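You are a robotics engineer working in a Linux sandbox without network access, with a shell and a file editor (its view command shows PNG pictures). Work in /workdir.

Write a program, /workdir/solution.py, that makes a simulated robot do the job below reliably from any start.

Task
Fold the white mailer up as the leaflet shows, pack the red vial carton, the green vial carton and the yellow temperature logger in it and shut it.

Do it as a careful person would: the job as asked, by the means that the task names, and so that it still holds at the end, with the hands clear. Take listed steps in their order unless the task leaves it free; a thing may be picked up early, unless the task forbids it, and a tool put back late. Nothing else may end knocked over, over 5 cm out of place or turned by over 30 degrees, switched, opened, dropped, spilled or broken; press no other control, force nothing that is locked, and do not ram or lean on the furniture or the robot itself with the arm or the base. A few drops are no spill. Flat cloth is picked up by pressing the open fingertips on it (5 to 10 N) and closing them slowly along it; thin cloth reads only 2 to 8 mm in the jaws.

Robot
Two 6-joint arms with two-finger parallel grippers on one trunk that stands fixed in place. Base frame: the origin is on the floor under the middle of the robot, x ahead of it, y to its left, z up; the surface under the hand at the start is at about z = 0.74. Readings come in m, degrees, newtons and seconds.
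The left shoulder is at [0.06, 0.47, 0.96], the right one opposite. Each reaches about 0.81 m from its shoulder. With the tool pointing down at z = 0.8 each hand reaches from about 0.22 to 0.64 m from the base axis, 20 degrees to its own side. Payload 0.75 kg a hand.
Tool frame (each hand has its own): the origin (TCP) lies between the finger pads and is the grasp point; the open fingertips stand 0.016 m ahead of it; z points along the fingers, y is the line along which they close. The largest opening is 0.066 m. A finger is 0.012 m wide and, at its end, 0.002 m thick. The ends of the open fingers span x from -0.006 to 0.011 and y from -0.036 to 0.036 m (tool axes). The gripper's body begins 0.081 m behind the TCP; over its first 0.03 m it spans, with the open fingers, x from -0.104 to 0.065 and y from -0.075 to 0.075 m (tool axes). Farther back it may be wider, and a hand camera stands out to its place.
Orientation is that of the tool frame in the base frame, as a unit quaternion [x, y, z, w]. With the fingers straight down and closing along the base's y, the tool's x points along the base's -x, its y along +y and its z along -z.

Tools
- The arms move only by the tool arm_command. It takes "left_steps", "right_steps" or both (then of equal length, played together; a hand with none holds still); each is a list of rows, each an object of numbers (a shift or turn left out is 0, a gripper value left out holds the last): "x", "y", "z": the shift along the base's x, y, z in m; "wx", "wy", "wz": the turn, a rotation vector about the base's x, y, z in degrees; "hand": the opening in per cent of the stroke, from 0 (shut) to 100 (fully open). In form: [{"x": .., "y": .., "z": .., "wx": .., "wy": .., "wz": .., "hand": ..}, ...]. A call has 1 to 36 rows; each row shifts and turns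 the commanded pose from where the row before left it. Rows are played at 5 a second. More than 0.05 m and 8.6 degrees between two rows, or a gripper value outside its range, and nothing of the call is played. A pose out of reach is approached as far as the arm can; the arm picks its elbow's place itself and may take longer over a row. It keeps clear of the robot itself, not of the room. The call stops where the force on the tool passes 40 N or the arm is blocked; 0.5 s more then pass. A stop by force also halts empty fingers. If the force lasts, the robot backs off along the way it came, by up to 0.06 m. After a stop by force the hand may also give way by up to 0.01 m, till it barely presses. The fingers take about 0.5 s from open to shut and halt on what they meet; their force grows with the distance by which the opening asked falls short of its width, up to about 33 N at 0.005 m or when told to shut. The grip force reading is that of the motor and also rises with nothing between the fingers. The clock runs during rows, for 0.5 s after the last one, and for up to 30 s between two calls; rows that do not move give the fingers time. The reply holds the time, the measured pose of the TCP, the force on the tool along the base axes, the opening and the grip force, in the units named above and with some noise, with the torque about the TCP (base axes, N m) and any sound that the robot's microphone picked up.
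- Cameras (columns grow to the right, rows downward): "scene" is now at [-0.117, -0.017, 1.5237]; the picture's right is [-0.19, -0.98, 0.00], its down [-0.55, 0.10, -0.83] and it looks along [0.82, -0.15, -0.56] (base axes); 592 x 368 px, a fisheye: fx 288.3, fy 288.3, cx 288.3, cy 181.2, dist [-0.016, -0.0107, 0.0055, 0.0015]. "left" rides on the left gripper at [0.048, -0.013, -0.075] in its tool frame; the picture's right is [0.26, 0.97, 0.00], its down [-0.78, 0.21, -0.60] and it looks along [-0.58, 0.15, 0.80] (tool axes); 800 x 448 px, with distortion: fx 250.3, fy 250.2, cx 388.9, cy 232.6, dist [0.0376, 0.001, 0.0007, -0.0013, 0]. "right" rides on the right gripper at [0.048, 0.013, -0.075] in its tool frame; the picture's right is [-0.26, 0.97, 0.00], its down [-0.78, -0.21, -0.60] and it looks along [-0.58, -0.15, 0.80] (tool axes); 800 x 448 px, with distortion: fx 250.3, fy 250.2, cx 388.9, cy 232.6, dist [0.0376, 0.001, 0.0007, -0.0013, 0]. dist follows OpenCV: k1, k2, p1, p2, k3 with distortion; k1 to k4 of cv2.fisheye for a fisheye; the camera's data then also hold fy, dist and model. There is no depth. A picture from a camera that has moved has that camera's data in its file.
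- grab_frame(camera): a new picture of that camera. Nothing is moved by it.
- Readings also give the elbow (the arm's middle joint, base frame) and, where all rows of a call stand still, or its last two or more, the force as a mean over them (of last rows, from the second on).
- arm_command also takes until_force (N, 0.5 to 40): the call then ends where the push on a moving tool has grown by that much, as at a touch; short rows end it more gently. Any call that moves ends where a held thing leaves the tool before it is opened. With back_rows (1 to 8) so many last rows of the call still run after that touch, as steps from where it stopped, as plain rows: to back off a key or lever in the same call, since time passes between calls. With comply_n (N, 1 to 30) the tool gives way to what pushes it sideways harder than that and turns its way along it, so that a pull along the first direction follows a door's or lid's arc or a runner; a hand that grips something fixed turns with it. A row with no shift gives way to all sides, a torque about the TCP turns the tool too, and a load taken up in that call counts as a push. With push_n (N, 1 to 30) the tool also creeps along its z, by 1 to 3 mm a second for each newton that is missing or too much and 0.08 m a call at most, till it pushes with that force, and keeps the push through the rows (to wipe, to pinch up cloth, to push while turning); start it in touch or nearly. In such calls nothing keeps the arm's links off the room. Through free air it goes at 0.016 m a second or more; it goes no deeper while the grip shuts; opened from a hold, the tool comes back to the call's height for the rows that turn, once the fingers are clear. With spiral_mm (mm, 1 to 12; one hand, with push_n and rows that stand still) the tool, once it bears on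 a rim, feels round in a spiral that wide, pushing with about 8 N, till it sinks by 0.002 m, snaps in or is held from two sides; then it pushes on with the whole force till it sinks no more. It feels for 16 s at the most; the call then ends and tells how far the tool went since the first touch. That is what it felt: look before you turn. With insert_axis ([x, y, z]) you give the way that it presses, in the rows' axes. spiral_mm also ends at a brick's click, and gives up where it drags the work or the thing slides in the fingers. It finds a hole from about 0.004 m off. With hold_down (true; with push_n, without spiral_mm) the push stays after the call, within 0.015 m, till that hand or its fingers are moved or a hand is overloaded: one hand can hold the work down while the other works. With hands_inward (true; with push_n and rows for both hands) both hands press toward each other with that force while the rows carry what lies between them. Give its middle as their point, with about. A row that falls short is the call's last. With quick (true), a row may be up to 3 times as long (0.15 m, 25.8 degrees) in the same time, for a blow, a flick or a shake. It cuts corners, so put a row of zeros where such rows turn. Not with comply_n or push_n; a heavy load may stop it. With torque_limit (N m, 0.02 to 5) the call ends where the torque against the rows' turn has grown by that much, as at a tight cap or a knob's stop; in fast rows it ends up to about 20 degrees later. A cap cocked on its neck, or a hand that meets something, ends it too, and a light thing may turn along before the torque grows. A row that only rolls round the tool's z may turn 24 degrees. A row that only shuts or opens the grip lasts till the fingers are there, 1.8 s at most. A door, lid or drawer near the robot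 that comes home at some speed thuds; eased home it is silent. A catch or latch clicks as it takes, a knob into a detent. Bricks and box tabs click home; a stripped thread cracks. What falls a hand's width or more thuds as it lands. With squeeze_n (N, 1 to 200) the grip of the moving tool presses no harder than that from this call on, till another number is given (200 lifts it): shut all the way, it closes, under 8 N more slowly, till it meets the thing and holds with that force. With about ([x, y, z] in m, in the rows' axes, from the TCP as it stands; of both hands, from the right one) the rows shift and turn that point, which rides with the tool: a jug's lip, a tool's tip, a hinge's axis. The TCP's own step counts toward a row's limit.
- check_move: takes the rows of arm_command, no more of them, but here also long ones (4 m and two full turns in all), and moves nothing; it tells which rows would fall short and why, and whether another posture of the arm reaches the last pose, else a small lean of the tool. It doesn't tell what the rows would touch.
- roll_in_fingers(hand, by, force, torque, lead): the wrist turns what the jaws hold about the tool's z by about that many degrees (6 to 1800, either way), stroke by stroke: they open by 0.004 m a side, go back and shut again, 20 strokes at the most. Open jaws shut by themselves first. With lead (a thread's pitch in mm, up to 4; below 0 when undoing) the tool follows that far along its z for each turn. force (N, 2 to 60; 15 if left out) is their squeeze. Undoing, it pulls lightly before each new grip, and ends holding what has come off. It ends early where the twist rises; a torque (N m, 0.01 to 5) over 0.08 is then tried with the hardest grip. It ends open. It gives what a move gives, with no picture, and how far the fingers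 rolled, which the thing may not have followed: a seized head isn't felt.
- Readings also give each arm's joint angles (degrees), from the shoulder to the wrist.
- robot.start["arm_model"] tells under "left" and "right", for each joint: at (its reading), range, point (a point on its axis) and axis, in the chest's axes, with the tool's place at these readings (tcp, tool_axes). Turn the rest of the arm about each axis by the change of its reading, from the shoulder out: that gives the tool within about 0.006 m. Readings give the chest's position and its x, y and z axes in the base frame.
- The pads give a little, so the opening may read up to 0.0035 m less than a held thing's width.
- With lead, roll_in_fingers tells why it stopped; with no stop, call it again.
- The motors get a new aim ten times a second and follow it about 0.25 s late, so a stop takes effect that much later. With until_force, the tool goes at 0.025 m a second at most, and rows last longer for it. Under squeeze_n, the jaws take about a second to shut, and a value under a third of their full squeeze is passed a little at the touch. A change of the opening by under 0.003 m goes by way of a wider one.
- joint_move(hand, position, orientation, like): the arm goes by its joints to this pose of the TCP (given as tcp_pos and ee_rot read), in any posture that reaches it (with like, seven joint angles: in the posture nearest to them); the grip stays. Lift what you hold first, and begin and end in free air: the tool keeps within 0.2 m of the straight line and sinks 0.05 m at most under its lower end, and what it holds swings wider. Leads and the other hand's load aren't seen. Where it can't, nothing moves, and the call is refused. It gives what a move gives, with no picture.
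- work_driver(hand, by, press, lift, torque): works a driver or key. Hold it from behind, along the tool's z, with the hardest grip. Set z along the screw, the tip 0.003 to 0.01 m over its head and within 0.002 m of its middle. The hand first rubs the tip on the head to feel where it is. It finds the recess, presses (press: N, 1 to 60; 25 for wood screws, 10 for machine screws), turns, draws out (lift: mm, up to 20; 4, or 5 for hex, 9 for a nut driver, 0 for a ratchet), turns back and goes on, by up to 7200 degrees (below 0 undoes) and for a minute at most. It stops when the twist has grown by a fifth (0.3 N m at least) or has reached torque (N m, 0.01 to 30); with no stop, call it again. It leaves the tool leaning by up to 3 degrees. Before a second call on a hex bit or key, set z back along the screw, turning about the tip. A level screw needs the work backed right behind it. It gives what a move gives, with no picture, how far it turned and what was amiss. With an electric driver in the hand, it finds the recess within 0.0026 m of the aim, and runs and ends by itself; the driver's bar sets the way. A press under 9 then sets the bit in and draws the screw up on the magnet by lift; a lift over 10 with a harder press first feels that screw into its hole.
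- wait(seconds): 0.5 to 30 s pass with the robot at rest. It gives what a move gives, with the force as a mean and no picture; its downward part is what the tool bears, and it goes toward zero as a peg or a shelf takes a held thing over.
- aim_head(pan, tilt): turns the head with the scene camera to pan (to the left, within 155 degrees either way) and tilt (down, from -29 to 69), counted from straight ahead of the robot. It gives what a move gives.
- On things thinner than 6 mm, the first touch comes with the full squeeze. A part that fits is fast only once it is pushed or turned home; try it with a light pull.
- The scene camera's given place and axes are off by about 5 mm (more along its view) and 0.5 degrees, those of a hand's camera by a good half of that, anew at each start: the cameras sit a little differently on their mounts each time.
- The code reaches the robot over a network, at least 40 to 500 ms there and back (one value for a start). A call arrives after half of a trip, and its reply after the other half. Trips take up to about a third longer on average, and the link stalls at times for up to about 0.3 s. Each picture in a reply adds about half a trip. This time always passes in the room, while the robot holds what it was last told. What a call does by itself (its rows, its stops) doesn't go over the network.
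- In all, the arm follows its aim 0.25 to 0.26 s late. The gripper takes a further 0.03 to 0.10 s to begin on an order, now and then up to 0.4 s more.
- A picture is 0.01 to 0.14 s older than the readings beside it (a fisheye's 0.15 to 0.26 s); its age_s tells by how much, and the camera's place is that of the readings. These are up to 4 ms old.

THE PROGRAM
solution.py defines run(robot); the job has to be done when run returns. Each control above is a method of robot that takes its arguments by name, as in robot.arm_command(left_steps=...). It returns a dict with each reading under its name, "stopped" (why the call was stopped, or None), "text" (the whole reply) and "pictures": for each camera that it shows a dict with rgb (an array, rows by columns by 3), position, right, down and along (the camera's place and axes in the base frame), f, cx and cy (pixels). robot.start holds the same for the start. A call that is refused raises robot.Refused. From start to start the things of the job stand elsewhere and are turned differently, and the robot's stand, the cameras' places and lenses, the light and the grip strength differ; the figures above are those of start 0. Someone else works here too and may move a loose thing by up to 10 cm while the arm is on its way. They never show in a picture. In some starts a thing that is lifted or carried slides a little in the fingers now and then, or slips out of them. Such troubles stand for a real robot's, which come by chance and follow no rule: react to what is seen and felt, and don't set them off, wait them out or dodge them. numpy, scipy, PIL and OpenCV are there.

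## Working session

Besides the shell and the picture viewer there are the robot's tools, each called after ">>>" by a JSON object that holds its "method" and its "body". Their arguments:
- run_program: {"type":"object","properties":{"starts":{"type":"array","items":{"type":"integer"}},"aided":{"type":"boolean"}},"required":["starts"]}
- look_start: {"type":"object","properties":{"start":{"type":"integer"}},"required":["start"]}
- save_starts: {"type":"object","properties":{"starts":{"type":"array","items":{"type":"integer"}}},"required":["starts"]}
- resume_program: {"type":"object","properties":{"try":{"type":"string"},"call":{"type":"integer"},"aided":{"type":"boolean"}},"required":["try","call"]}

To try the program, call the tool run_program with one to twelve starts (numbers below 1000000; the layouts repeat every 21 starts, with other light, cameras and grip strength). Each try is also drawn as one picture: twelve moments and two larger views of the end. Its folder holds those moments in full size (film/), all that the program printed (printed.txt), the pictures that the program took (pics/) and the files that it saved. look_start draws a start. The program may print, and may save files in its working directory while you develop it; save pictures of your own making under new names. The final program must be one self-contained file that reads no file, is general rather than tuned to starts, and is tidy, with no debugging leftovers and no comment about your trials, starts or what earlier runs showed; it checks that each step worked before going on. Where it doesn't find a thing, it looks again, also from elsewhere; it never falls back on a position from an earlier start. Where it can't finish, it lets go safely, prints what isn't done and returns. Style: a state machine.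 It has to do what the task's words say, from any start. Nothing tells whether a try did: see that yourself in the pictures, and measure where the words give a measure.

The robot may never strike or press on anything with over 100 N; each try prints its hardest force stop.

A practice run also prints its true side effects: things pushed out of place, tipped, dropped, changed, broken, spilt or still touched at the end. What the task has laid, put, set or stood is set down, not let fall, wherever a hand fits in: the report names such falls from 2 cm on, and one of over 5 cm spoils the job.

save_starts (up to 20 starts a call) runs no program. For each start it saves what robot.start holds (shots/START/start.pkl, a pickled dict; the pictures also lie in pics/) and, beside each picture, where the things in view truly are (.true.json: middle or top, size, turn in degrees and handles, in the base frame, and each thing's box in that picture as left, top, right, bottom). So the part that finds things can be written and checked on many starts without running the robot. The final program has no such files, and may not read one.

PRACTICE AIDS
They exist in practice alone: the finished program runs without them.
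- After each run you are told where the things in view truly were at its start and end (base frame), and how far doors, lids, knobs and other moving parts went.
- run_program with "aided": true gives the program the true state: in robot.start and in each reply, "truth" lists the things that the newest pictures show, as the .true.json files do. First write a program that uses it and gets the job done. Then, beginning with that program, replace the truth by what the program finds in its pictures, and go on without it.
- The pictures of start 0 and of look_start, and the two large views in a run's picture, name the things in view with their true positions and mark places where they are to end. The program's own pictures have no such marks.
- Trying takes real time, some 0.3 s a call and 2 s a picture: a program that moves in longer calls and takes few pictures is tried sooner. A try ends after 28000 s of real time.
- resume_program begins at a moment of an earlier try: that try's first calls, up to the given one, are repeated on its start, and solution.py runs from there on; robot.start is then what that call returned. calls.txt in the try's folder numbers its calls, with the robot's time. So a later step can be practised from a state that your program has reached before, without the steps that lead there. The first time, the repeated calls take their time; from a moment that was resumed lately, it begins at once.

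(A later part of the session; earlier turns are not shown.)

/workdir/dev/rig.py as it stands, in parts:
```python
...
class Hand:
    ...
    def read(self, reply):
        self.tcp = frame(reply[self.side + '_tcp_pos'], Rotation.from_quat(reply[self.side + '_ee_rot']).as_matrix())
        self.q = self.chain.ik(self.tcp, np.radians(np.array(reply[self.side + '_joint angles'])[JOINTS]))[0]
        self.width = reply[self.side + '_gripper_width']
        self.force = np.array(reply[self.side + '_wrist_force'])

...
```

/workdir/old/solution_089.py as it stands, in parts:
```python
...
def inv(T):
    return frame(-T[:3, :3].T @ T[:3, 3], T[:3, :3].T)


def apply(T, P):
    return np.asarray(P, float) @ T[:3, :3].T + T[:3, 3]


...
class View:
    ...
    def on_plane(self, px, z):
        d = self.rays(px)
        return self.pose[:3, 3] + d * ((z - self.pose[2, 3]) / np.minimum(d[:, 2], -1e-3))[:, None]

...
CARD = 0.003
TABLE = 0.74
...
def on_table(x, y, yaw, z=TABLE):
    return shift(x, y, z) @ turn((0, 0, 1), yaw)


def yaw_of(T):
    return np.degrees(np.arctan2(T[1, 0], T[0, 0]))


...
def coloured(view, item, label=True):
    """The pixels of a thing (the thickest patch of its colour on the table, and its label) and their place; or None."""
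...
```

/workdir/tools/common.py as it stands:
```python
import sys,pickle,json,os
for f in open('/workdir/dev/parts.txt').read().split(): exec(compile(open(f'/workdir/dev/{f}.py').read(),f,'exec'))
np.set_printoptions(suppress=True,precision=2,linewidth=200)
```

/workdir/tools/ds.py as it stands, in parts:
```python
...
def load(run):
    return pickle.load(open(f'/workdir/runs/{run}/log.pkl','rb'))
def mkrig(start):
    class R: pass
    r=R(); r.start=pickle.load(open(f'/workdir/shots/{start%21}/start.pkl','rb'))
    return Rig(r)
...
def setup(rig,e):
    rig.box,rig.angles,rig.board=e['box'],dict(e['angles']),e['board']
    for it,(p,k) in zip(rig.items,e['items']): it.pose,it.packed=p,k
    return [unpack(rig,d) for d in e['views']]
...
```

>>> {"method": "resume_program", "body": {"try": "089_start20", "call": 818, "aided": true}}

```text
start 20: the program ran to its end; ended at 1225 s after 3 calls; force stops 4, the hardest at 40 N; side effects: none; picture: runs/090_start20/film.png
truly, at the start (base frame, m): white mailer middle [0.279, -0.088, 0.741], turned -56.0 degrees; red vial carton middle [0.24, 0.24, 0.756], turned -61.0 degrees; white mailer inside top [0.282, -0.086, 0.743], turned -56.0 degrees; green vial carton middle [0.397, 0.252, 0.756], turned -93.0 degrees; yellow temperature logger middle [0.439, -0.444, 0.749], turned -76.0 degrees; white mailer left lid wing middle [0.36, 0.094, 0.741], turned to 0.0 degrees (shut 90.0, open 0.0); white mailer tuck flap middle [0.486, 0.052, 0.741], turned to -0.0 degrees (shut 90.0, open 0.0); white mailer right outer wall middle [0.349, -0.192, 0.741], turned to -0.0 degrees (shut 90.0, open 0.0); white mailer lid middle [0.419, 0.007, 0.741], turned to -0.0 degrees (shut 90.0, open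 0.0); white mailer left back ear middle [0.285, 0.053, 0.741], turned to 0.0 degrees (shut 90.0, open 0.0); white mailer right wall top middle [0.368, -0.221, 0.741], turned to 0.0 degrees (shut 90.0, open 0.0); white mailer right back ear middle [0.412, -0.135, 0.741], turned to 0.0 degrees (shut 90.0, open 0.0); white mailer right front ear middle [0.273, -0.229, 0.741], turned to -0.0 degrees (shut 90.0, open 0.0); white mailer back wall middle [0.35, -0.04, 0.741], turned to -0.0 degrees (shut 90.0, open 0.0); white mailer front wall middle [0.208, -0.136, 0.741], turned to 0.0 degrees (shut 90.0, open 0.0); white mailer right inner wall middle [0.388, -0.249, 0.741], turned to 0.0 degrees (shut 90.0, open 0.0)
truly, at the end (base frame, m): white mailer middle [0.367, -0.01, 0.741], turned -89.0 degrees; red vial carton middle [0.37, -0.068, 0.759], turned -171.0 degrees; white mailer inside top [0.371, -0.01, 0.743], turned -89.0 degrees; green vial carton middle [0.37, 0.048, 0.759], turned 167.0 degrees; yellow temperature logger middle [0.367, -0.015, 0.752], turned 2.0 degrees; white mailer front wall middle [0.313, -0.012, 0.773], turned to 90.8 degrees (shut 90.0, open 0.0); white mailer back wall middle [0.42, -0.009, 0.773], turned to 90.7 degrees (shut 90.0, open 0.0); white mailer right inner wall middle [0.369, -0.097, 0.773], turned to 86.3 degrees (shut 90.0, open 0.0); white mailer right outer wall middle [0.369, -0.104, 0.773], turned to 89.6 degrees (shut 90.0, open 0.0); white mailer left inner wall middle [0.365, 0.076, 0.773], turned to 85.7 degrees (shut 90.0, open 0.0); white mailer right back ear middle [0.399, -0.1, 0.771], turned to 89.5 degrees (shut 90.0, open 0.0); white mailer right wall top middle [0.369, -0.101, 0.804], turned to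 93.0 degrees (shut 90.0, open 0.0); white mailer left outer wall middle [0.365, 0.083, 0.773], turned to 89.6 degrees (shut 90.0, open 0.0); white mailer left back ear middle [0.395, 0.08, 0.771], turned to 89.5 degrees (shut 90.0, open 0.0); white mailer left wall top middle [0.365, 0.08, 0.804], turned to 93.7 degrees (shut 90.0, open 0.0); white mailer lid middle [0.457, -0.008, 0.842], turned to -45.3 degrees (shut 90.0, open 0.0)
truly, parts that move: white mailer left lid wing turns from 90 (shut) to 0 (open) degrees: 0 at the start, -14.3 to 172 on the way, 90.7 at the end; white mailer tuck flap turns from 90 (shut) to 0 (open) degrees: -0 at the start, -1.3 to 121.6 on the way, 57.4 at the end; white mailer right outer wall turns from 90 (shut) to 0 (open) degrees: -0 at the start, -2.6 to 90.3 on the way, 89.6 at the end; white mailer lid turns from 90 (shut) to 0 (open) degrees: -0 at the start, -89.4 to 1.8 on the way, -45.3 at the end; white mailer left back ear turns from 90 (shut) to 0 (open) degrees: 0 at the start, -77.4 to 172 on the way, 89.5 at the end; white mailer right wall top turns from 90 (shut) to 0 (open) degrees: 0 at the start, -0.5 to 98.6 on the way, 93 at the end; white mailer right back ear turns from 90 (shut) to 0 (open) degrees: 0 at the start, -77.4 to 172 on the way, 89.5 at the end; white mailer right front ear turns from 90 (shut) to 0 (open) degrees: -0 at the start, -78.1 to 172 on the way, 89.5 at the end
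start w 0.035 g 14.8 [ 0.357  -0.0141  0.7573] [('red', [369.0, -70.0, 759.0], -171.0), ('gre', [368.0, 36.0, 759.0], 177.0), ('yel', [366.0, -14.0, 752.0], 2.0)]
33 w 0.035 g 15.0 [ 0.357  -0.0141  0.7572] [('red', [369.0, -70.0, 759.0], -171.0), ('gre', [368.0, 36.0, 759.0], 177.0), ('yel', [366.0, -14.0, 752.0], 2.0)]
37 w 0.037 g 0.1 [ 0.3571 -0.0144  0.7571] [('red', [370.0, -68.0, 759.0], -171.0), ('gre', [370.0, 48.0, 759.0], 167.0), ('yel', [367.0, -15.0, 752.0], 2.0)]
41 w 0.0411 g 0.2 [ 0.3569 -0.0143  0.7571] [('red', [370.0, -68.0, 759.0], -171.0), ('gre', [370.0, 48.0, 759.0], 167.0), ('yel', [367.0, -15.0, 752.0], 2.0)]
```

```bash
cd /workdir; cat > solution.py <<'E'
import numpy as np
def show(tag, r):
    print(tag, 't', r['time'], 'w', r['right_gripper_width'], 'g', r['right_grasp_force'], np.round(r['right_tcp_pos'], 4), [(t['name'][:3], np.round(np.array(t['centre']) * 1e3, 1).tolist(), t.get('yaw')) for t in r.get('truth', []) if 'carton' in t['name'] or 'logger' in t['name']])
def run(robot):
    show('start', robot.start)
    for w in (39.5, 43, 47):
        r = robot.arm_command(right_steps=[{'hand': w / 0.66}])
        show(w, r)
E
```

```text
(no output)
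```

>>> {"method": "resume_program", "body": {"try": "089_start20", "call": 818, "aided": true}}

```text
start 20: the program ran to its end; ended at 1224 s after 3 calls; force stops 0; side effects: none; picture: runs/091_start20/film.png
truly, at the start (base frame, m): white mailer middle [0.279, -0.088, 0.741], turned -56.0 degrees; red vial carton middle [0.24, 0.24, 0.756], turned -61.0 degrees; white mailer inside top [0.282, -0.086, 0.743], turned -56.0 degrees; green vial carton middle [0.397, 0.252, 0.756], turned -93.0 degrees; yellow temperature logger middle [0.439, -0.444, 0.749], turned -76.0 degrees; white mailer left lid wing middle [0.36, 0.094, 0.741], turned to 0.0 degrees (shut 90.0, open 0.0); white mailer tuck flap middle [0.486, 0.052, 0.741], turned to -0.0 degrees (shut 90.0, open 0.0); white mailer right outer wall middle [0.349, -0.192, 0.741], turned to -0.0 degrees (shut 90.0, open 0.0); white mailer lid middle [0.419, 0.007, 0.741], turned to -0.0 degrees (shut 90.0, open 0.0); white mailer left back ear middle [0.285, 0.053, 0.741], turned to 0.0 degrees (shut 90.0, open 0.0); white mailer right wall top middle [0.368, -0.221, 0.741], turned to 0.0 degrees (shut 90.0, open 0.0); white mailer right back ear middle [0.412, -0.135, 0.741], turned to 0.0 degrees (shut 90.0, open 0.0); white mailer right front ear middle [0.273, -0.229, 0.741], turned to -0.0 degrees (shut 90.0, open 0.0); white mailer back wall middle [0.35, -0.04, 0.741], turned to -0.0 degrees (shut 90.0, open 0.0); white mailer front wall middle [0.208, -0.136, 0.741], turned to 0.0 degrees (shut 90.0, open 0.0); white mailer right inner wall middle [0.388, -0.249, 0.741], turned to 0.0 degrees (shut 90.0, open 0.0)
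truly, at the end (base frame, m): white mailer middle [0.367, -0.014, 0.741], turned -88.0 degrees; red vial carton middle [0.37, -0.071, 0.759], turned -171.0 degrees; white mailer inside top [0.371, -0.014, 0.743], turned -88.0 degrees; green vial carton middle [0.369, 0.045, 0.759], turned 166.0 degrees; yellow temperature logger middle [0.367, -0.015, 0.752], turned 2.0 degrees; white mailer front wall middle [0.313, -0.015, 0.773], turned to 90.8 degrees (shut 90.0, open 0.0); white mailer back wall middle [0.42, -0.013, 0.773], turned to 90.7 degrees (shut 90.0, open 0.0); white mailer right inner wall middle [0.369, -0.1, 0.773], turned to 86.3 degrees (shut 90.0, open 0.0); white mailer left inner wall middle [0.364, 0.072, 0.773], turned to 85.7 degrees (shut 90.0, open 0.0); white mailer left front ear middle [0.334, 0.075, 0.771], turned to 89.5 degrees (shut 90.0, open 0.0); white mailer left outer wall middle [0.364, 0.079, 0.773], turned to 89.6 degrees (shut 90.0, open 0.0); white mailer right back ear middle [0.399, -0.103, 0.771], turned to 89.5 degrees (shut 90.0, open 0.0); white mailer left back ear middle [0.394, 0.077, 0.771], turned to 89.5 degrees (shut 90.0, open 0.0); white mailer right wall top middle [0.369, -0.104, 0.804], turned to 93.0 degrees (shut 90.0, open 0.0); white mailer left wall top middle [0.364, 0.076, 0.804], turned to 93.7 degrees (shut 90.0, open 0.0); white mailer lid middle [0.456, -0.012, 0.842], turned to -44.9 degrees (shut 90.0, open 0.0)
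truly, parts that move: white mailer left lid wing turns from 90 (shut) to 0 (open) degrees: 0 at the start, 0 to 0 on the way, 0 at the end; white mailer tuck flap turns from 90 (shut) to 0 (open) degrees: -0 at the start, -0 to -0 on the way, -0 at the end; white mailer right outer wall turns from 90 (shut) to 0 (open) degrees: -0 at the start, -0 to -0 on the way, -0 at the end; white mailer lid turns from 90 (shut) to 0 (open) degrees: -0 at the start, -45.6 to -0 on the way, -44.9 at the end; white mailer left back ear turns from 90 (shut) to 0 (open) degrees: 0 at the start, 0 to 89.5 on the way, 89.5 at the end; white mailer right wall top turns from 90 (shut) to 0 (open) degrees: 0 at the start, 0 to 93 on the way, 93 at the end; white mailer right back ear turns from 90 (shut) to 0 (open) degrees: 0 at the start, 0 to 89.5 on the way, 89.5 at the end; white mailer right front ear turns from 90 (shut) to 0 (open) degrees: -0 at the start, -0 to -0 on the way, -0 at the end
start t 1220.1 w 0.035 g 14.8 [ 0.357  -0.0141  0.7573] [('red', [369.0, -70.0, 759.0], -171.0), ('gre', [368.0, 36.0, 759.0], 177.0), ('yel', [366.0, -14.0, 752.0], 2.0)]
39.5 t 1221.7 w 0.0393 g 0.4 [ 0.3573 -0.0142  0.7569] [('red', [370.0, -69.0, 759.0], -171.0), ('gre', [369.0, 47.0, 759.0], 166.0), ('yel', [367.0, -14.0, 752.0], 2.0)]
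43 t 1223.0 w 0.0432 g 0.0 [ 0.3571 -0.0137  0.7571] [('red', [370.0, -70.0, 759.0], -171.0), ('gre', [369.0, 46.0, 759.0], 166.0), ('yel', [367.0, -14.0, 752.0], 2.0)]
47 t 1223.9 w 0.0469 g 0.0 [ 0.3574 -0.0135  0.7575] [('red', [370.0, -71.0, 759.0], -171.0), ('gre', [369.0, 45.0, 759.0], 166.0), ('yel', [367.0, -15.0, 752.0], 2.0)]
```

```bash
cd /workdir; cat > solution.py <<'E'
import numpy as np
def show(tag, r):
    print(tag, 't', r['time'], 'w', r['right_gripper_width'], 'g', r['right_grasp_force'], np.round(r['right_tcp_pos'], 4), [(t['name'][:3], np.round(np.array(t['centre']) * 1e3, 1).tolist(), t.get('yaw')) for t in r.get('truth', []) if 'carton' in t['name'] or 'logger' in t['name']], [l for l in r['text'].split('\n') if not l.startswith(('time:', 'left_', 'right_', 'chest ', 'head pan', 'taken', 'left joints allow', 'right joints allow', 'truth', 'stops so far'))])
def run(robot):
    show('start', robot.start)
    r = robot.arm_command(right_steps=[{'hand': 0}], squeeze_n=1)
    show('sq1', r)
    r = robot.arm_command(right_steps=[{'hand': w / 0.66, 'z': 0.0002} for w in (28.5, 32, 35.5, 39)], squeeze_n=1)
    show('ramp', r)
    r = robot.arm_command(right_steps=[{'hand': 43 / 0.66}])
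    show(43, r)
E
```

```text
(no output)
```

>>> {"method": "resume_program", "body": {"try": "089_start20", "call": 818, "aided": true}}

```text
start 20: the program ran to its end; ended at 1226 s after 3 calls; force stops 0; side effects: mailer is still touched; picture: runs/092_start20/film.png
truly, at the start (base frame, m): white mailer middle [0.279, -0.088, 0.741], turned -56.0 degrees; red vial carton middle [0.24, 0.24, 0.756], turned -61.0 degrees; white mailer inside top [0.282, -0.086, 0.743], turned -56.0 degrees; green vial carton middle [0.397, 0.252, 0.756], turned -93.0 degrees; yellow temperature logger middle [0.439, -0.444, 0.749], turned -76.0 degrees; white mailer left lid wing middle [0.36, 0.094, 0.741], turned to 0.0 degrees (shut 90.0, open 0.0); white mailer tuck flap middle [0.486, 0.052, 0.741], turned to -0.0 degrees (shut 90.0, open 0.0); white mailer right outer wall middle [0.349, -0.192, 0.741], turned to -0.0 degrees (shut 90.0, open 0.0); white mailer lid middle [0.419, 0.007, 0.741], turned to -0.0 degrees (shut 90.0, open 0.0); white mailer left back ear middle [0.285, 0.053, 0.741], turned to 0.0 degrees (shut 90.0, open 0.0); white mailer right wall top middle [0.368, -0.221, 0.741], turned to 0.0 degrees (shut 90.0, open 0.0); white mailer right back ear middle [0.412, -0.135, 0.741], turned to 0.0 degrees (shut 90.0, open 0.0); white mailer right front ear middle [0.273, -0.229, 0.741], turned to -0.0 degrees (shut 90.0, open 0.0); white mailer back wall middle [0.35, -0.04, 0.741], turned to -0.0 degrees (shut 90.0, open 0.0); white mailer front wall middle [0.208, -0.136, 0.741], turned to 0.0 degrees (shut 90.0, open 0.0); white mailer right inner wall middle [0.388, -0.249, 0.741], turned to 0.0 degrees (shut 90.0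, open 0.0)
truly, at the end (base frame, m): white mailer middle [0.367, -0.012, 0.741], turned -89.0 degrees; red vial carton middle [0.37, -0.068, 0.759], turned -171.0 degrees; white mailer inside top [0.371, -0.012, 0.743], turned -89.0 degrees; green vial carton middle [0.37, 0.048, 0.759], turned 165.0 degrees; yellow temperature logger middle [0.367, -0.013, 0.752], turned 2.0 degrees; white mailer front wall middle [0.313, -0.013, 0.773], turned to 90.8 degrees (shut 90.0, open 0.0); white mailer back wall middle [0.421, -0.01, 0.773], turned to 90.7 degrees (shut 90.0, open 0.0); white mailer right inner wall middle [0.369, -0.098, 0.773], turned to 86.3 degrees (shut 90.0, open 0.0); white mailer left inner wall middle [0.365, 0.074, 0.773], turned to 85.7 degrees (shut 90.0, open 0.0); white mailer right back ear middle [0.399, -0.101, 0.771], turned to 89.5 degrees (shut 90.0, open 0.0); white mailer left outer wall middle [0.365, 0.082, 0.773], turned to 89.6 degrees (shut 90.0, open 0.0); white mailer right wall top middle [0.369, -0.102, 0.804], turned to 93.0 degrees (shut 90.0, open 0.0); white mailer left back ear middle [0.394, 0.079, 0.771], turned to 89.5 degrees (shut 90.0, open 0.0); white mailer left wall top middle [0.365, 0.078, 0.804], turned to 93.7 degrees (shut 90.0, open 0.0); white mailer lid middle [0.457, -0.01, 0.842], turned to -45.3 degrees (shut 90.0, open 0.0); white mailer right lid wing middle [0.443, -0.092, 0.858], turned to 90.1 degrees (shut 90.0, open 0.0)
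truly, parts that move: white mailer left lid wing turns from 90 (shut) to 0 (open) degrees: 0 at the start, 0 to 0 on the way, 0 at the end; white mailer tuck flap turns from 90 (shut) to 0 (open) degrees: -0 at the start, -0 to -0 on the way, -0 at the end; white mailer right outer wall turns from 90 (shut) to 0 (open) degrees: -0 at the start, -0 to -0 on the way, -0 at the end; white mailer lid turns from 90 (shut) to 0 (open) degrees: -0 at the start, -45.6 to -0 on the way, -45.3 at the end; white mailer left back ear turns from 90 (shut) to 0 (open) degrees: 0 at the start, 0 to 89.5 on the way, 89.5 at the end; white mailer right wall top turns from 90 (shut) to 0 (open) degrees: 0 at the start, 0 to 93 on the way, 93 at the end; white mailer right back ear turns from 90 (shut) to 0 (open) degrees: 0 at the start, 0 to 89.5 on the way, 89.5 at the end; white mailer right front ear turns from 90 (shut) to 0 (open) degrees: -0 at the start, -0 to -0 on the way, -0 at the end
start t 1220.1 w 0.035 g 14.8 [ 0.357  -0.0141  0.7573] [('red', [369.0, -70.0, 759.0], -171.0), ('gre', [368.0, 36.0, 759.0], 177.0), ('yel', [366.0, -14.0, 752.0], 2.0)] []
sq1 t 1221.6 w 0.0357 g 3.6 [ 0.3569 -0.0141  0.7569] [('red', [369.0, -70.0, 759.0], -171.0), ('gre', [368.0, 36.0, 759.0], 177.0), ('yel', [366.0, -15.0, 752.0], 2.0)] []
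ramp t 1224.3 w 0.0372 g 0.6 [ 0.3569 -0.0142  0.7569] [('red', [370.0, -69.0, 759.0], -171.0), ('gre', [370.0, 47.0, 759.0], 165.0), ('yel', [367.0, -14.0, 752.0], 2.0)] []
43 t 1226.1 w 0.0431 g 0.1 [ 0.3568 -0.0141  0.757 ] [('red', [370.0, -68.0, 759.0], -171.0), ('gre', [370.0, 48.0, 759.0], 165.0), ('yel', [367.0, -13.0, 752.0], 2.0)] []
```

```bash
cd /workdir; python3 - <<'E'
s=open('solution.py').read()
s=s[:s.index('def run')]+'''def run(robot):
    show('start', robot.start)
    r = robot.arm_command(right_steps=[{'z': 0.006}] * 3)
    show('up', r)
    r = robot.arm_command(right_steps=[{'hand': 39.5 / 0.66}])
    show(39.5, r)
    r = robot.arm_command(right_steps=[{'hand': 43.5 / 0.66}])
    show(43, r)
    r = robot.arm_command(right_steps=[{'hand': 47.5 / 0.66}])
    show(47, r)
    r = robot.arm_command(right_steps=[{'hand': 51.5 / 0.66}])
    show(51, r)
    r = robot.arm_command(right_steps=[{'hand': 52.5 / 0.66}])
    show(52, r)
'''
open('solution.py','w').write(s)
E
```

```text
(no output)
```

>>> {"method": "resume_program", "body": {"try": "089_start20", "call": 818, "aided": true}}

```text
start 20: the program ran to its end; ended at 1227 s after 6 calls; force stops 0; side effects: none; picture: runs/093_start20/film.png
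truly, at the start (base frame, m): white mailer middle [0.279, -0.088, 0.741], turned -56.0 degrees; red vial carton middle [0.24, 0.24, 0.756], turned -61.0 degrees; white mailer inside top [0.282, -0.086, 0.743], turned -56.0 degrees; green vial carton middle [0.397, 0.252, 0.756], turned -93.0 degrees; yellow temperature logger middle [0.439, -0.444, 0.749], turned -76.0 degrees; white mailer left lid wing middle [0.36, 0.094, 0.741], turned to 0.0 degrees (shut 90.0, open 0.0); white mailer tuck flap middle [0.486, 0.052, 0.741], turned to -0.0 degrees (shut 90.0, open 0.0); white mailer right outer wall middle [0.349, -0.192, 0.741], turned to -0.0 degrees (shut 90.0, open 0.0); white mailer lid middle [0.419, 0.007, 0.741], turned to -0.0 degrees (shut 90.0, open 0.0); white mailer left back ear middle [0.285, 0.053, 0.741], turned to 0.0 degrees (shut 90.0, open 0.0); white mailer right wall top middle [0.368, -0.221, 0.741], turned to 0.0 degrees (shut 90.0, open 0.0); white mailer right back ear middle [0.412, -0.135, 0.741], turned to 0.0 degrees (shut 90.0, open 0.0); white mailer right front ear middle [0.273, -0.229, 0.741], turned to -0.0 degrees (shut 90.0, open 0.0); white mailer back wall middle [0.35, -0.04, 0.741], turned to -0.0 degrees (shut 90.0, open 0.0); white mailer front wall middle [0.208, -0.136, 0.741], turned to 0.0 degrees (shut 90.0, open 0.0); white mailer right inner wall middle [0.388, -0.249, 0.741], turned to 0.0 degrees (shut 90.0, open 0.0)
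truly, at the end (base frame, m): white mailer middle [0.366, -0.014, 0.741], turned -88.0 degrees; red vial carton middle [0.37, -0.076, 0.759], turned -170.0 degrees; white mailer inside top [0.37, -0.013, 0.743], turned -88.0 degrees; green vial carton middle [0.368, 0.038, 0.759], turned 176.0 degrees; yellow temperature logger middle [0.363, -0.02, 0.752], turned 2.0 degrees; white mailer front wall middle [0.313, -0.015, 0.773], turned to 90.8 degrees (shut 90.0, open 0.0); white mailer back wall middle [0.42, -0.012, 0.773], turned to 90.7 degrees (shut 90.0, open 0.0); white mailer right inner wall middle [0.368, -0.1, 0.773], turned to 86.3 degrees (shut 90.0, open 0.0); white mailer left inner wall middle [0.364, 0.073, 0.773], turned to 85.7 degrees (shut 90.0, open 0.0); white mailer right back ear middle [0.398, -0.103, 0.771], turned to 89.5 degrees (shut 90.0, open 0.0); white mailer right wall top middle [0.369, -0.104, 0.804], turned to 93.0 degrees (shut 90.0, open 0.0); white mailer left outer wall middle [0.364, 0.08, 0.773], turned to 89.6 degrees (shut 90.0, open 0.0); white mailer left back ear middle [0.394, 0.077, 0.771], turned to 89.5 degrees (shut 90.0, open 0.0); white mailer left wall top middle [0.364, 0.077, 0.804], turned to 93.7 degrees (shut 90.0, open 0.0); white mailer lid middle [0.456, -0.011, 0.842], turned to -45.6 degrees (shut 90.0, open 0.0); white mailer right lid wing middle [0.442, -0.093, 0.858], turned to 90.2 degrees (shut 90.0, open 0.0)
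truly, parts that move: white mailer left lid wing turns from 90 (shut) to 0 (open) degrees: 0 at the start, 0 to 0 on the way, 0 at the end; white mailer tuck flap turns from 90 (shut) to 0 (open) degrees: -0 at the start, -0 to -0 on the way, -0 at the end; white mailer right outer wall turns from 90 (shut) to 0 (open) degrees: -0 at the start, -0 to -0 on the way, -0 at the end; white mailer lid turns from 90 (shut) to 0 (open) degrees: -0 at the start, -45.6 to -0 on the way, -45.6 at the end; white mailer left back ear turns from 90 (shut) to 0 (open) degrees: 0 at the start, 0 to 89.5 on the way, 89.5 at the end; white mailer right wall top turns from 90 (shut) to 0 (open) degrees: 0 at the start, 0 to 93 on the way, 93 at the end; white mailer right back ear turns from 90 (shut) to 0 (open) degrees: 0 at the start, 0 to 89.5 on the way, 89.5 at the end; white mailer right front ear turns from 90 (shut) to 0 (open) degrees: -0 at the start, -0 to -0 on the way, -0 at the end
start t 1220.1 w 0.035 g 14.8 [ 0.357  -0.0141  0.7573] [('red', [369.0, -70.0, 759.0], -171.0), ('gre', [368.0, 36.0, 759.0], 177.0), ('yel', [366.0, -14.0, 752.0], 2.0)] []
up t 1221.5 w 0.035 g 14.7 [ 0.3539 -0.0187  0.7577] [('red', [369.0, -70.0, 759.0], -171.0), ('gre', [368.0, 36.0, 759.0], 177.0), ('yel', [363.0, -19.0, 752.0], 2.0)] []
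39.5 t 1222.6 w 0.039 g 0.1 [ 0.3535 -0.0189  0.7579] [('red', [370.0, -76.0, 759.0], -170.0), ('gre', [368.0, 36.0, 759.0], 176.0), ('yel', [363.0, -20.0, 752.0], 2.0)] []
43 t 1223.5 w 0.0431 g 0.0 [ 0.3535 -0.019   0.758 ] [('red', [370.0, -76.0, 759.0], -170.0), ('gre', [368.0, 36.0, 759.0], 176.0), ('yel', [363.0, -20.0, 752.0], 2.0)] []
47 t 1224.4 w 0.0472 g 0.1 [ 0.3534 -0.019   0.7581] [('red', [370.0, -76.0, 759.0], -170.0), ('gre', [368.0, 36.0, 759.0], 176.0), ('yel', [363.0, -20.0, 752.0], 2.0)] []
51 t 1225.3 w 0.0514 g 0.0 [ 0.3532 -0.0191  0.7578] [('red', [370.0, -76.0, 759.0], -170.0), ('gre', [368.0, 36.0, 759.0], 176.0), ('yel', [363.0, -20.0, 752.0], 2.0)] []
52 t 1226.7 w 0.052 g 0.2 [ 0.3531 -0.0191  0.7579] [('red', [370.0, -76.0, 759.0], -170.0), ('gre', [368.0, 38.0, 759.0], 176.0), ('yel', [363.0, -20.0, 752.0], 2.0)] []
```

```bash
cd /workdir; python3 - <<'E'
s=open('solution.py').read()
s=s[:s.index('def run')]+'''def run(robot):
    show('start', robot.start)
    r = robot.arm_command(right_steps=[{'hand': 30 / 0.66}, {}], squeeze_n=200)
    show('30', r)
    r = robot.arm_command(right_steps=[{'hand': 34.2 / 0.66}, {}])
    show('34', r)
    r = robot.arm_command(right_steps=[{'hand': 39.5 / 0.66, 'z': 0.0005}, {'z': 0.0005}])
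    show(39.5, r)
    r = robot.arm_command(right_steps=[{'hand': 43.5 / 0.66}])
    show(43, r)
    r = robot.arm_command(right_steps=[{'hand': 47.5 / 0.66}])
    show(47, r)
    r = robot.arm_command(right_steps=[{'hand': 51.5 / 0.66}])
    show(51, r)
'''
open('solution.py','w').write(s)
E
```

```text
(no output)
```

>>> {"method": "resume_program", "body": {"try": "089_start20", "call": 818, "aided": true}}

```text
start 20: the program ran to its end; ended at 1231 s after 6 calls; force stops 0; side effects: none; picture: runs/094_start20/film.png
truly, at the start (base frame, m): white mailer middle [0.279, -0.088, 0.741], turned -56.0 degrees; red vial carton middle [0.24, 0.24, 0.756], turned -61.0 degrees; white mailer inside top [0.282, -0.086, 0.743], turned -56.0 degrees; green vial carton middle [0.397, 0.252, 0.756], turned -93.0 degrees; yellow temperature logger middle [0.439, -0.444, 0.749], turned -76.0 degrees; white mailer left lid wing middle [0.36, 0.094, 0.741], turned to 0.0 degrees (shut 90.0, open 0.0); white mailer tuck flap middle [0.486, 0.052, 0.741], turned to -0.0 degrees (shut 90.0, open 0.0); white mailer right outer wall middle [0.349, -0.192, 0.741], turned to -0.0 degrees (shut 90.0, open 0.0); white mailer lid middle [0.419, 0.007, 0.741], turned to -0.0 degrees (shut 90.0, open 0.0); white mailer left back ear middle [0.285, 0.053, 0.741], turned to 0.0 degrees (shut 90.0, open 0.0); white mailer right wall top middle [0.368, -0.221, 0.741], turned to 0.0 degrees (shut 90.0, open 0.0); white mailer right back ear middle [0.412, -0.135, 0.741], turned to 0.0 degrees (shut 90.0, open 0.0); white mailer right front ear middle [0.273, -0.229, 0.741], turned to -0.0 degrees (shut 90.0, open 0.0); white mailer back wall middle [0.35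, -0.04, 0.741], turned to -0.0 degrees (shut 90.0, open 0.0); white mailer front wall middle [0.208, -0.136, 0.741], turned to 0.0 degrees (shut 90.0, open 0.0); white mailer right inner wall middle [0.388, -0.249, 0.741], turned to 0.0 degrees (shut 90.0, open 0.0)
truly, at the end (base frame, m): white mailer middle [0.366, -0.016, 0.741], turned -88.0 degrees; red vial carton middle [0.37, -0.072, 0.759], turned -171.0 degrees; white mailer inside top [0.37, -0.016, 0.743], turned -88.0 degrees; green vial carton middle [0.369, 0.041, 0.759], turned 173.0 degrees; yellow temperature logger middle [0.367, -0.016, 0.752], turned 2.0 degrees; white mailer front wall middle [0.313, -0.017, 0.773], turned to 90.8 degrees (shut 90.0, open 0.0); white mailer back wall middle [0.42, -0.014, 0.773], turned to 90.7 degrees (shut 90.0, open 0.0); white mailer left inner wall middle [0.364, 0.071, 0.773], turned to 85.7 degrees (shut 90.0, open 0.0); white mailer right inner wall middle [0.369, -0.102, 0.773], turned to 86.3 degrees (shut 90.0, open 0.0); white mailer left outer wall middle [0.364, 0.078, 0.773], turned to 89.6 degrees (shut 90.0, open 0.0); white mailer left back ear middle [0.393, 0.075, 0.771], turned to 89.5 degrees (shut 90.0, open 0.0); white mailer left wall top middle [0.364, 0.074, 0.804], turned to 93.7 degrees (shut 90.0, open 0.0); white mailer right back ear middle [0.399, -0.105, 0.771], turned to 89.5 degrees (shut 90.0, open 0.0); white mailer right wall top middle [0.369, -0.106, 0.804], turned to 93.0 degrees (shut 90.0, open 0.0); white mailer lid middle [0.456, -0.013, 0.842], turned to -45.4 degrees (shut 90.0, open 0.0); white mailer left lid wing middle [0.438, 0.068, 0.858], turned to 90.6 degrees (shut 90.0, open 0.0)
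truly, parts that move: white mailer left lid wing turns from 90 (shut) to 0 (open) degrees: 0 at the start, 0 to 90.6 on the way, 90.6 at the end; white mailer tuck flap turns from 90 (shut) to 0 (open) degrees: -0 at the start, -0 to -0 on the way, -0 at the end; white mailer right outer wall turns from 90 (shut) to 0 (open) degrees: -0 at the start, -0 to -0 on the way, -0 at the end; white mailer lid turns from 90 (shut) to 0 (open) degrees: -0 at the start, -45.6 to -0 on the way, -45.4 at the end; white mailer left back ear turns from 90 (shut) to 0 (open) degrees: 0 at the start, 0 to 89.5 on the way, 89.5 at the end; white mailer right wall top turns from 90 (shut) to 0 (open) degrees: 0 at the start, 0 to 93 on the way, 93 at the end; white mailer right back ear turns from 90 (shut) to 0 (open) degrees: 0 at the start, 0 to 89.5 on the way, 89.5 at the end; white mailer right front ear turns from 90 (shut) to 0 (open) degrees: -0 at the start, -0 to -0 on the way, -0 at the end
start t 1220.1 w 0.035 g 14.8 [ 0.357  -0.0141  0.7573] [('red', [369.0, -70.0, 759.0], -171.0), ('gre', [368.0, 36.0, 759.0], 177.0), ('yel', [366.0, -14.0, 752.0], 2.0)] []
30 t 1221.9 w 0.0349 g 30.2 [ 0.3573 -0.0139  0.7571] [('red', [369.0, -70.0, 759.0], -171.0), ('gre', [368.0, 36.0, 759.0], 177.0), ('yel', [367.0, -14.0, 752.0], 2.0)] []
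34 t 1223.9 w 0.0356 g 9.0 [ 0.3573 -0.0138  0.757 ] [('red', [369.0, -70.0, 759.0], -171.0), ('gre', [368.0, 36.0, 759.0], 177.0), ('yel', [367.0, -14.0, 752.0], 2.0)] []
39.5 t 1225.6 w 0.0393 g 0.1 [ 0.3563 -0.0142  0.757 ] [('red', [370.0, -71.0, 759.0], -171.0), ('gre', [369.0, 42.0, 759.0], 173.0), ('yel', [367.0, -15.0, 752.0], 2.0)] []
43 t 1228.1 w 0.0434 g 0.2 [ 0.3555 -0.0143  0.7573] [('red', [370.0, -72.0, 759.0], -171.0), ('gre', [369.0, 41.0, 759.0], 173.0), ('yel', [367.0, -16.0, 752.0], 2.0)] []
47 t 1229.6 w 0.0471 g 0.0 [ 0.3552 -0.0141  0.7573] [('red', [370.0, -72.0, 759.0], -171.0), ('gre', [369.0, 41.0, 759.0], 173.0), ('yel', [367.0, -16.0, 752.0], 2.0)] []
51 t 1231.2 w 0.0514 g 0.1 [ 0.3554 -0.0136  0.7573] [('red', [370.0, -72.0, 759.0], -171.0), ('gre', [369.0, 41.0, 759.0], 173.0), ('yel', [367.0, -16.0, 752.0], 2.0)] []
```

```bash
cd /workdir; cat tools/ds.py; sed -n 262,338p dev/track.py
```

```text
exec(open('/workdir/tools/common.py').read())
import pickle
def load(run):
    return pickle.load(open(f'/workdir/runs/{run}/log.pkl','rb'))
def mkrig(start):
    class R: pass
    r=R(); r.start=pickle.load(open(f'/workdir/shots/{start%21}/start.pkl','rb'))
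    return Rig(r)
def unpack(rig,d):
    v=object.__new__(View); v.__dict__.update(d)
    v.rgb=cv2.imdecode(d['png'],1)
    v.develop()
    v.hand=rig.hands[d['side']] if d['side'] else None
    for s,(q,w,e) in d['balls'].items():
        h=rig.hands[s]; h.q,h.width,h.error=q,w,e
    return v
def setup(rig,e):
    rig.box,rig.angles,rig.board=e['box'],dict(e['angles']),e['board']
    for it,(p,k) in zip(rig.items,e['items']): it.pose,it.packed=p,k
    return [unpack(rig,d) for d in e['views']]
def sheet(ims,cols,path='/workdir/v/a.png'):
    h=max(i.shape[0] for i in ims); w=max(i.shape[1] for i in ims)
    rows=-(-len(ims)//cols); out=np.zeros((rows*h,cols*w,3),np.uint8)
    for k,i in enumerate(ims): out[k//cols*h:k//cols*h+i.shape[0],k%cols*w:k%cols*w+i.shape[1]]=i
    cv2.imwrite(path,out[...,::-1])
    places = view.on_plane(px, TABLE + 0.02)
    pixel = np.linalg.norm(places - view.pose[:3, 3], axis=1) / view.focal[0]
    depth = (cv2.distanceTransform(np.uint8(mask), cv2.DIST_L2, 3)[mask] - 0.6) * pixel
    depth *= ((places[:, :2] > (0.08, -0.65)) & (places[:, :2] < (0.75, 0.52))).all(1)
    k = np.argmax(depth)
    if depth[k] < 0.003:
        return None
    near = np.zeros_like(mask)
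    near[mask] = np.linalg.norm(places - places[k], axis=1) < 0.085
    reach = int(0.07 / pixel[k])
    around = view.light[max(0, px[k, 1] - reach):px[k, 1] + reach, max(0, px[k, 0] - reach):px[k, 0] + reach]
    for pixels in (near | (view.light > np.percentile(around, 60) + 0.3) & label & view.fisheye, near):
        labels = cv2.connectedComponents(cv2.dilate(np.uint8(pixels), np.ones((3, 3))))[1]
        found = np.argwhere(pixels & (labels == labels[px[k, 1], px[k, 0]]))[:, ::-1].astype(float)
        places = view.on_plane(found, TABLE + 0.02)
        if np.linalg.norm(places - places.mean(0), axis=1).max() < 0.07:
            break
    return found, places.mean(0)


def fit_item(item, view, patch, z=TABLE):
    """The pose at which a thing's outline fits its patch in a picture, and the share of the outline that does."""
    angles = np.radians(np.arange(0, 360, 15))
    ways = np.array([np.cos(angles), np.sin(angles)])
    corners = np.stack(np.meshgrid((-0.5, 0.5), (-0.5, 0.5), (0, 1)), -1).reshape(-1, 3) * item.size
    px, middle = patch
    best, pixel = np.r_[middle[:2], 0], np.linalg.norm(middle - view.pose[:3, 3]) / view.focal[0]
    for far, swing in ((0.036, 1.6), (0.008, 0.25), (0.002, 0.06)):
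        steps = np.linspace(-1, 1, 15)
        trials = best + np.stack(np.meshgrid(far * steps, far * steps, swing * steps), -1).reshape(-1, 3)
        flat = trials[:, :1] + 1j * trials[:, 1:2] + np.exp(1j * trials[:, 2:]) * (corners[:, 0] + 1j * corners[:, 1])
        points = np.stack([flat.real, flat.imag, 0 * flat.real + z + corners[:, 2]], -1)
        misses = ((view.project(points) @ ways).max(1) - (px @ ways).max(0) - 0.2) * pixel / (0.001 + pixel / 2 + far / 10)
        k = np.argmin((np.hypot(1, misses) * np.where(misses > 0, 1, 2) - (misses <= 0)).sum(1))     # some may be hidden
        best = trials[k]
    return on_table(*best[:2], np.degrees(best[2]), z), (np.abs(misses[k]) < 2.5).mean()


def notice(rig, item, view):
    """Whether a picture shows a thing; its pose is taken from there unless it lies about where it was."""
    patch = coloured(view, item)
    if patch and (item.pose is None or np.hypot(*(patch[1] - item.pose[:3, 3])[:2]) > 0.04):
        item.pose = fit_item(item, view, patch)[0]
    return bool(patch)


def sight_item(rig, item, hand):
    """Takes a thing's pose from the hand that is over it, or roughly from the head. Tells whether it is sure."""
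    fits = []
    for camera in (hand, None):
        view = rig.look(camera)
        patch = coloured(view, item)
        if patch:
            fits.append(fit_item(item, view, patch, TABLE + CARD * in_mailer(rig, patch[1])))
            if camera and fits[0][1] > 0.75:
                break
    if not fits:
        item.pose = None
        raise Trouble(f'the {item.name} is gone')
    place = max(fits, key=lambda fit: fit[1])[0]
    item.pose = place if place[:3, 0] @ item.pose[:3, 0] > 0 else place @ turn(UP, 180)
    return camera is hand


def in_mailer(rig, point):
    return bool((np.abs(apply(inv(rig.box), point)[:2]) < (0.06, 0.093)).all())


def place_across(rig, item, view):
    """How far to the left of the mailer's middle a thing lies in it (mm), seen from the head; or None."""
    patch = coloured(view, item, label=False)
    if patch:
        points = apply(inv(rig.box), view.on_plane(patch[0], TABLE + CARD + item.size[2]))
        low, high = np.percentile(points[:, 1], (3, 97))
        if in_mailer(rig, patch[1]) and high - low < item.size[1] + 0.012:
            return 500 * (low + high)
    return None
```

```bash
cd /workdir; cp old/solution_089.py solution.py; cat > tools/faces.py <<'E'
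exec(open('/workdir/tools/ds.py').read())
import sys
for r in sys.argv[1:]:
    L=load(r)['log']; rig=mkrig(int(r.split('start')[1]))
    es=[e for e in L if e['state']=='logger' and e['kind']=='track']
    if not es: continue
    e=es[-1]; B=e['true'][0] if e['true'][0] is not None else e['box']
    views=setup(rig,e); rig.box=e['got'][0]
    s=r+' '
    for it in rig.items[:2]:
        t=e['truth'][it.name]
        P=inv(B)@on_table(*t['centre'][:2],t['yaw'])
        y=(yaw_of(P)+90)%180-90
        half=32*abs(np.sin(np.radians(y)))+16*np.cos(np.radians(y))
        patch = coloured(views[0], it, label=False)
        pts = apply(inv(rig.box), views[0].on_plane(patch[0], TABLE + CARD + it.size[2]))*1e3
        lo,hi=np.percentile(pts[:,1],(3,97))
        s+=f"{it.name[:3]} v{P[1,3]*1e3:.0f} y{y:.0f} face {abs(P[1,3]*1e3)+half:.0f} | est v{(lo+hi)/2:.0f} face {max(-lo,hi):.0f} w{hi-lo:.0f} u{np.percentile(pts[:,0],(3,97)).round()} true u{P[0,3]*1e3:.0f} || "
    print(s)
E
python3 tools/faces.py $(ls runs | grep "^089_start")
```

```text
089_start12 red v-65 y6 face 84 | est v-62 face 77 w31 u[11. 35.] true u3 || gre v52 y-9 face 73 | est v51 face 66 w31 u[14. 34.] true u4 || 
089_start13 red v-55 y4 face 73 | est v-54 face 69 w31 u[10. 26.] true u-2 || gre v55 y-6 face 74 | est v53 face 68 w31 u[18. 33.] true u3 || 
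089_start14 red v-55 y7 face 75 | est v-52 face 67 w32 u[15. 37.] true u6 || gre v54 y-9 face 75 | est v52 face 67 w31 u[17. 34.] true u4 || 
089_start15 red v-55 y6 face 74 | est v-53 face 70 w34 u[ 1. 30.] true u-1 || gre v65 y-0 face 81 | est v67 face 80 w27 u[-33. -18.] true u-4 || 
089_start16 red v-67 y1 face 84 | est v-68 face 82 w29 u[-35. -13.] true u1 || gre v50 y-3 face 67 | est v52 face 67 w30 u[-31. -10.] true u5 || 
089_start17 red v-55 y5 face 74 | est v-57 face 73 w32 u[-38. -17.] true u-4 || gre v53 y-7 face 73 | est v52 face 67 w31 u[15. 32.] true u2 || 
089_start18 red v-60 y8 face 80 | est v-56 face 73 w33 u[ 4. 27.] true u-6 || gre v50 y-4 face 68 | est v50 face 64 w29 u[11. 29.] true u-2 || 
089_start19 red v-55 y8 face 75 | est v-51 face 67 w32 u[15. 33.] true u3 || gre v56 y-7 face 76 | est v54 face 70 w31 u[12. 30.] true u0 || 
089_start20 red v-57 y7 face 77 | est v-53 face 68 w31 u[13. 33.] true u1 || gre v59 y-16 face 83 | est v55 face 71 w32 u[16. 35.] true u4 || 
089_start30 red v-58 y6 face 77 | est v-59 face 77 w36 u[-35.  32.] true u1 || gre v56 y-7 face 76 | est v55 face 70 w31 u[13. 32.] true u3 || 
089_start31 red v-61 y13 face 84 | est v-63 face 83 w39 u[-34.  12.] true u5 || gre v52 y-5 face 71 | est v50 face 66 w33 u[11. 30.] true u0 || 
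```

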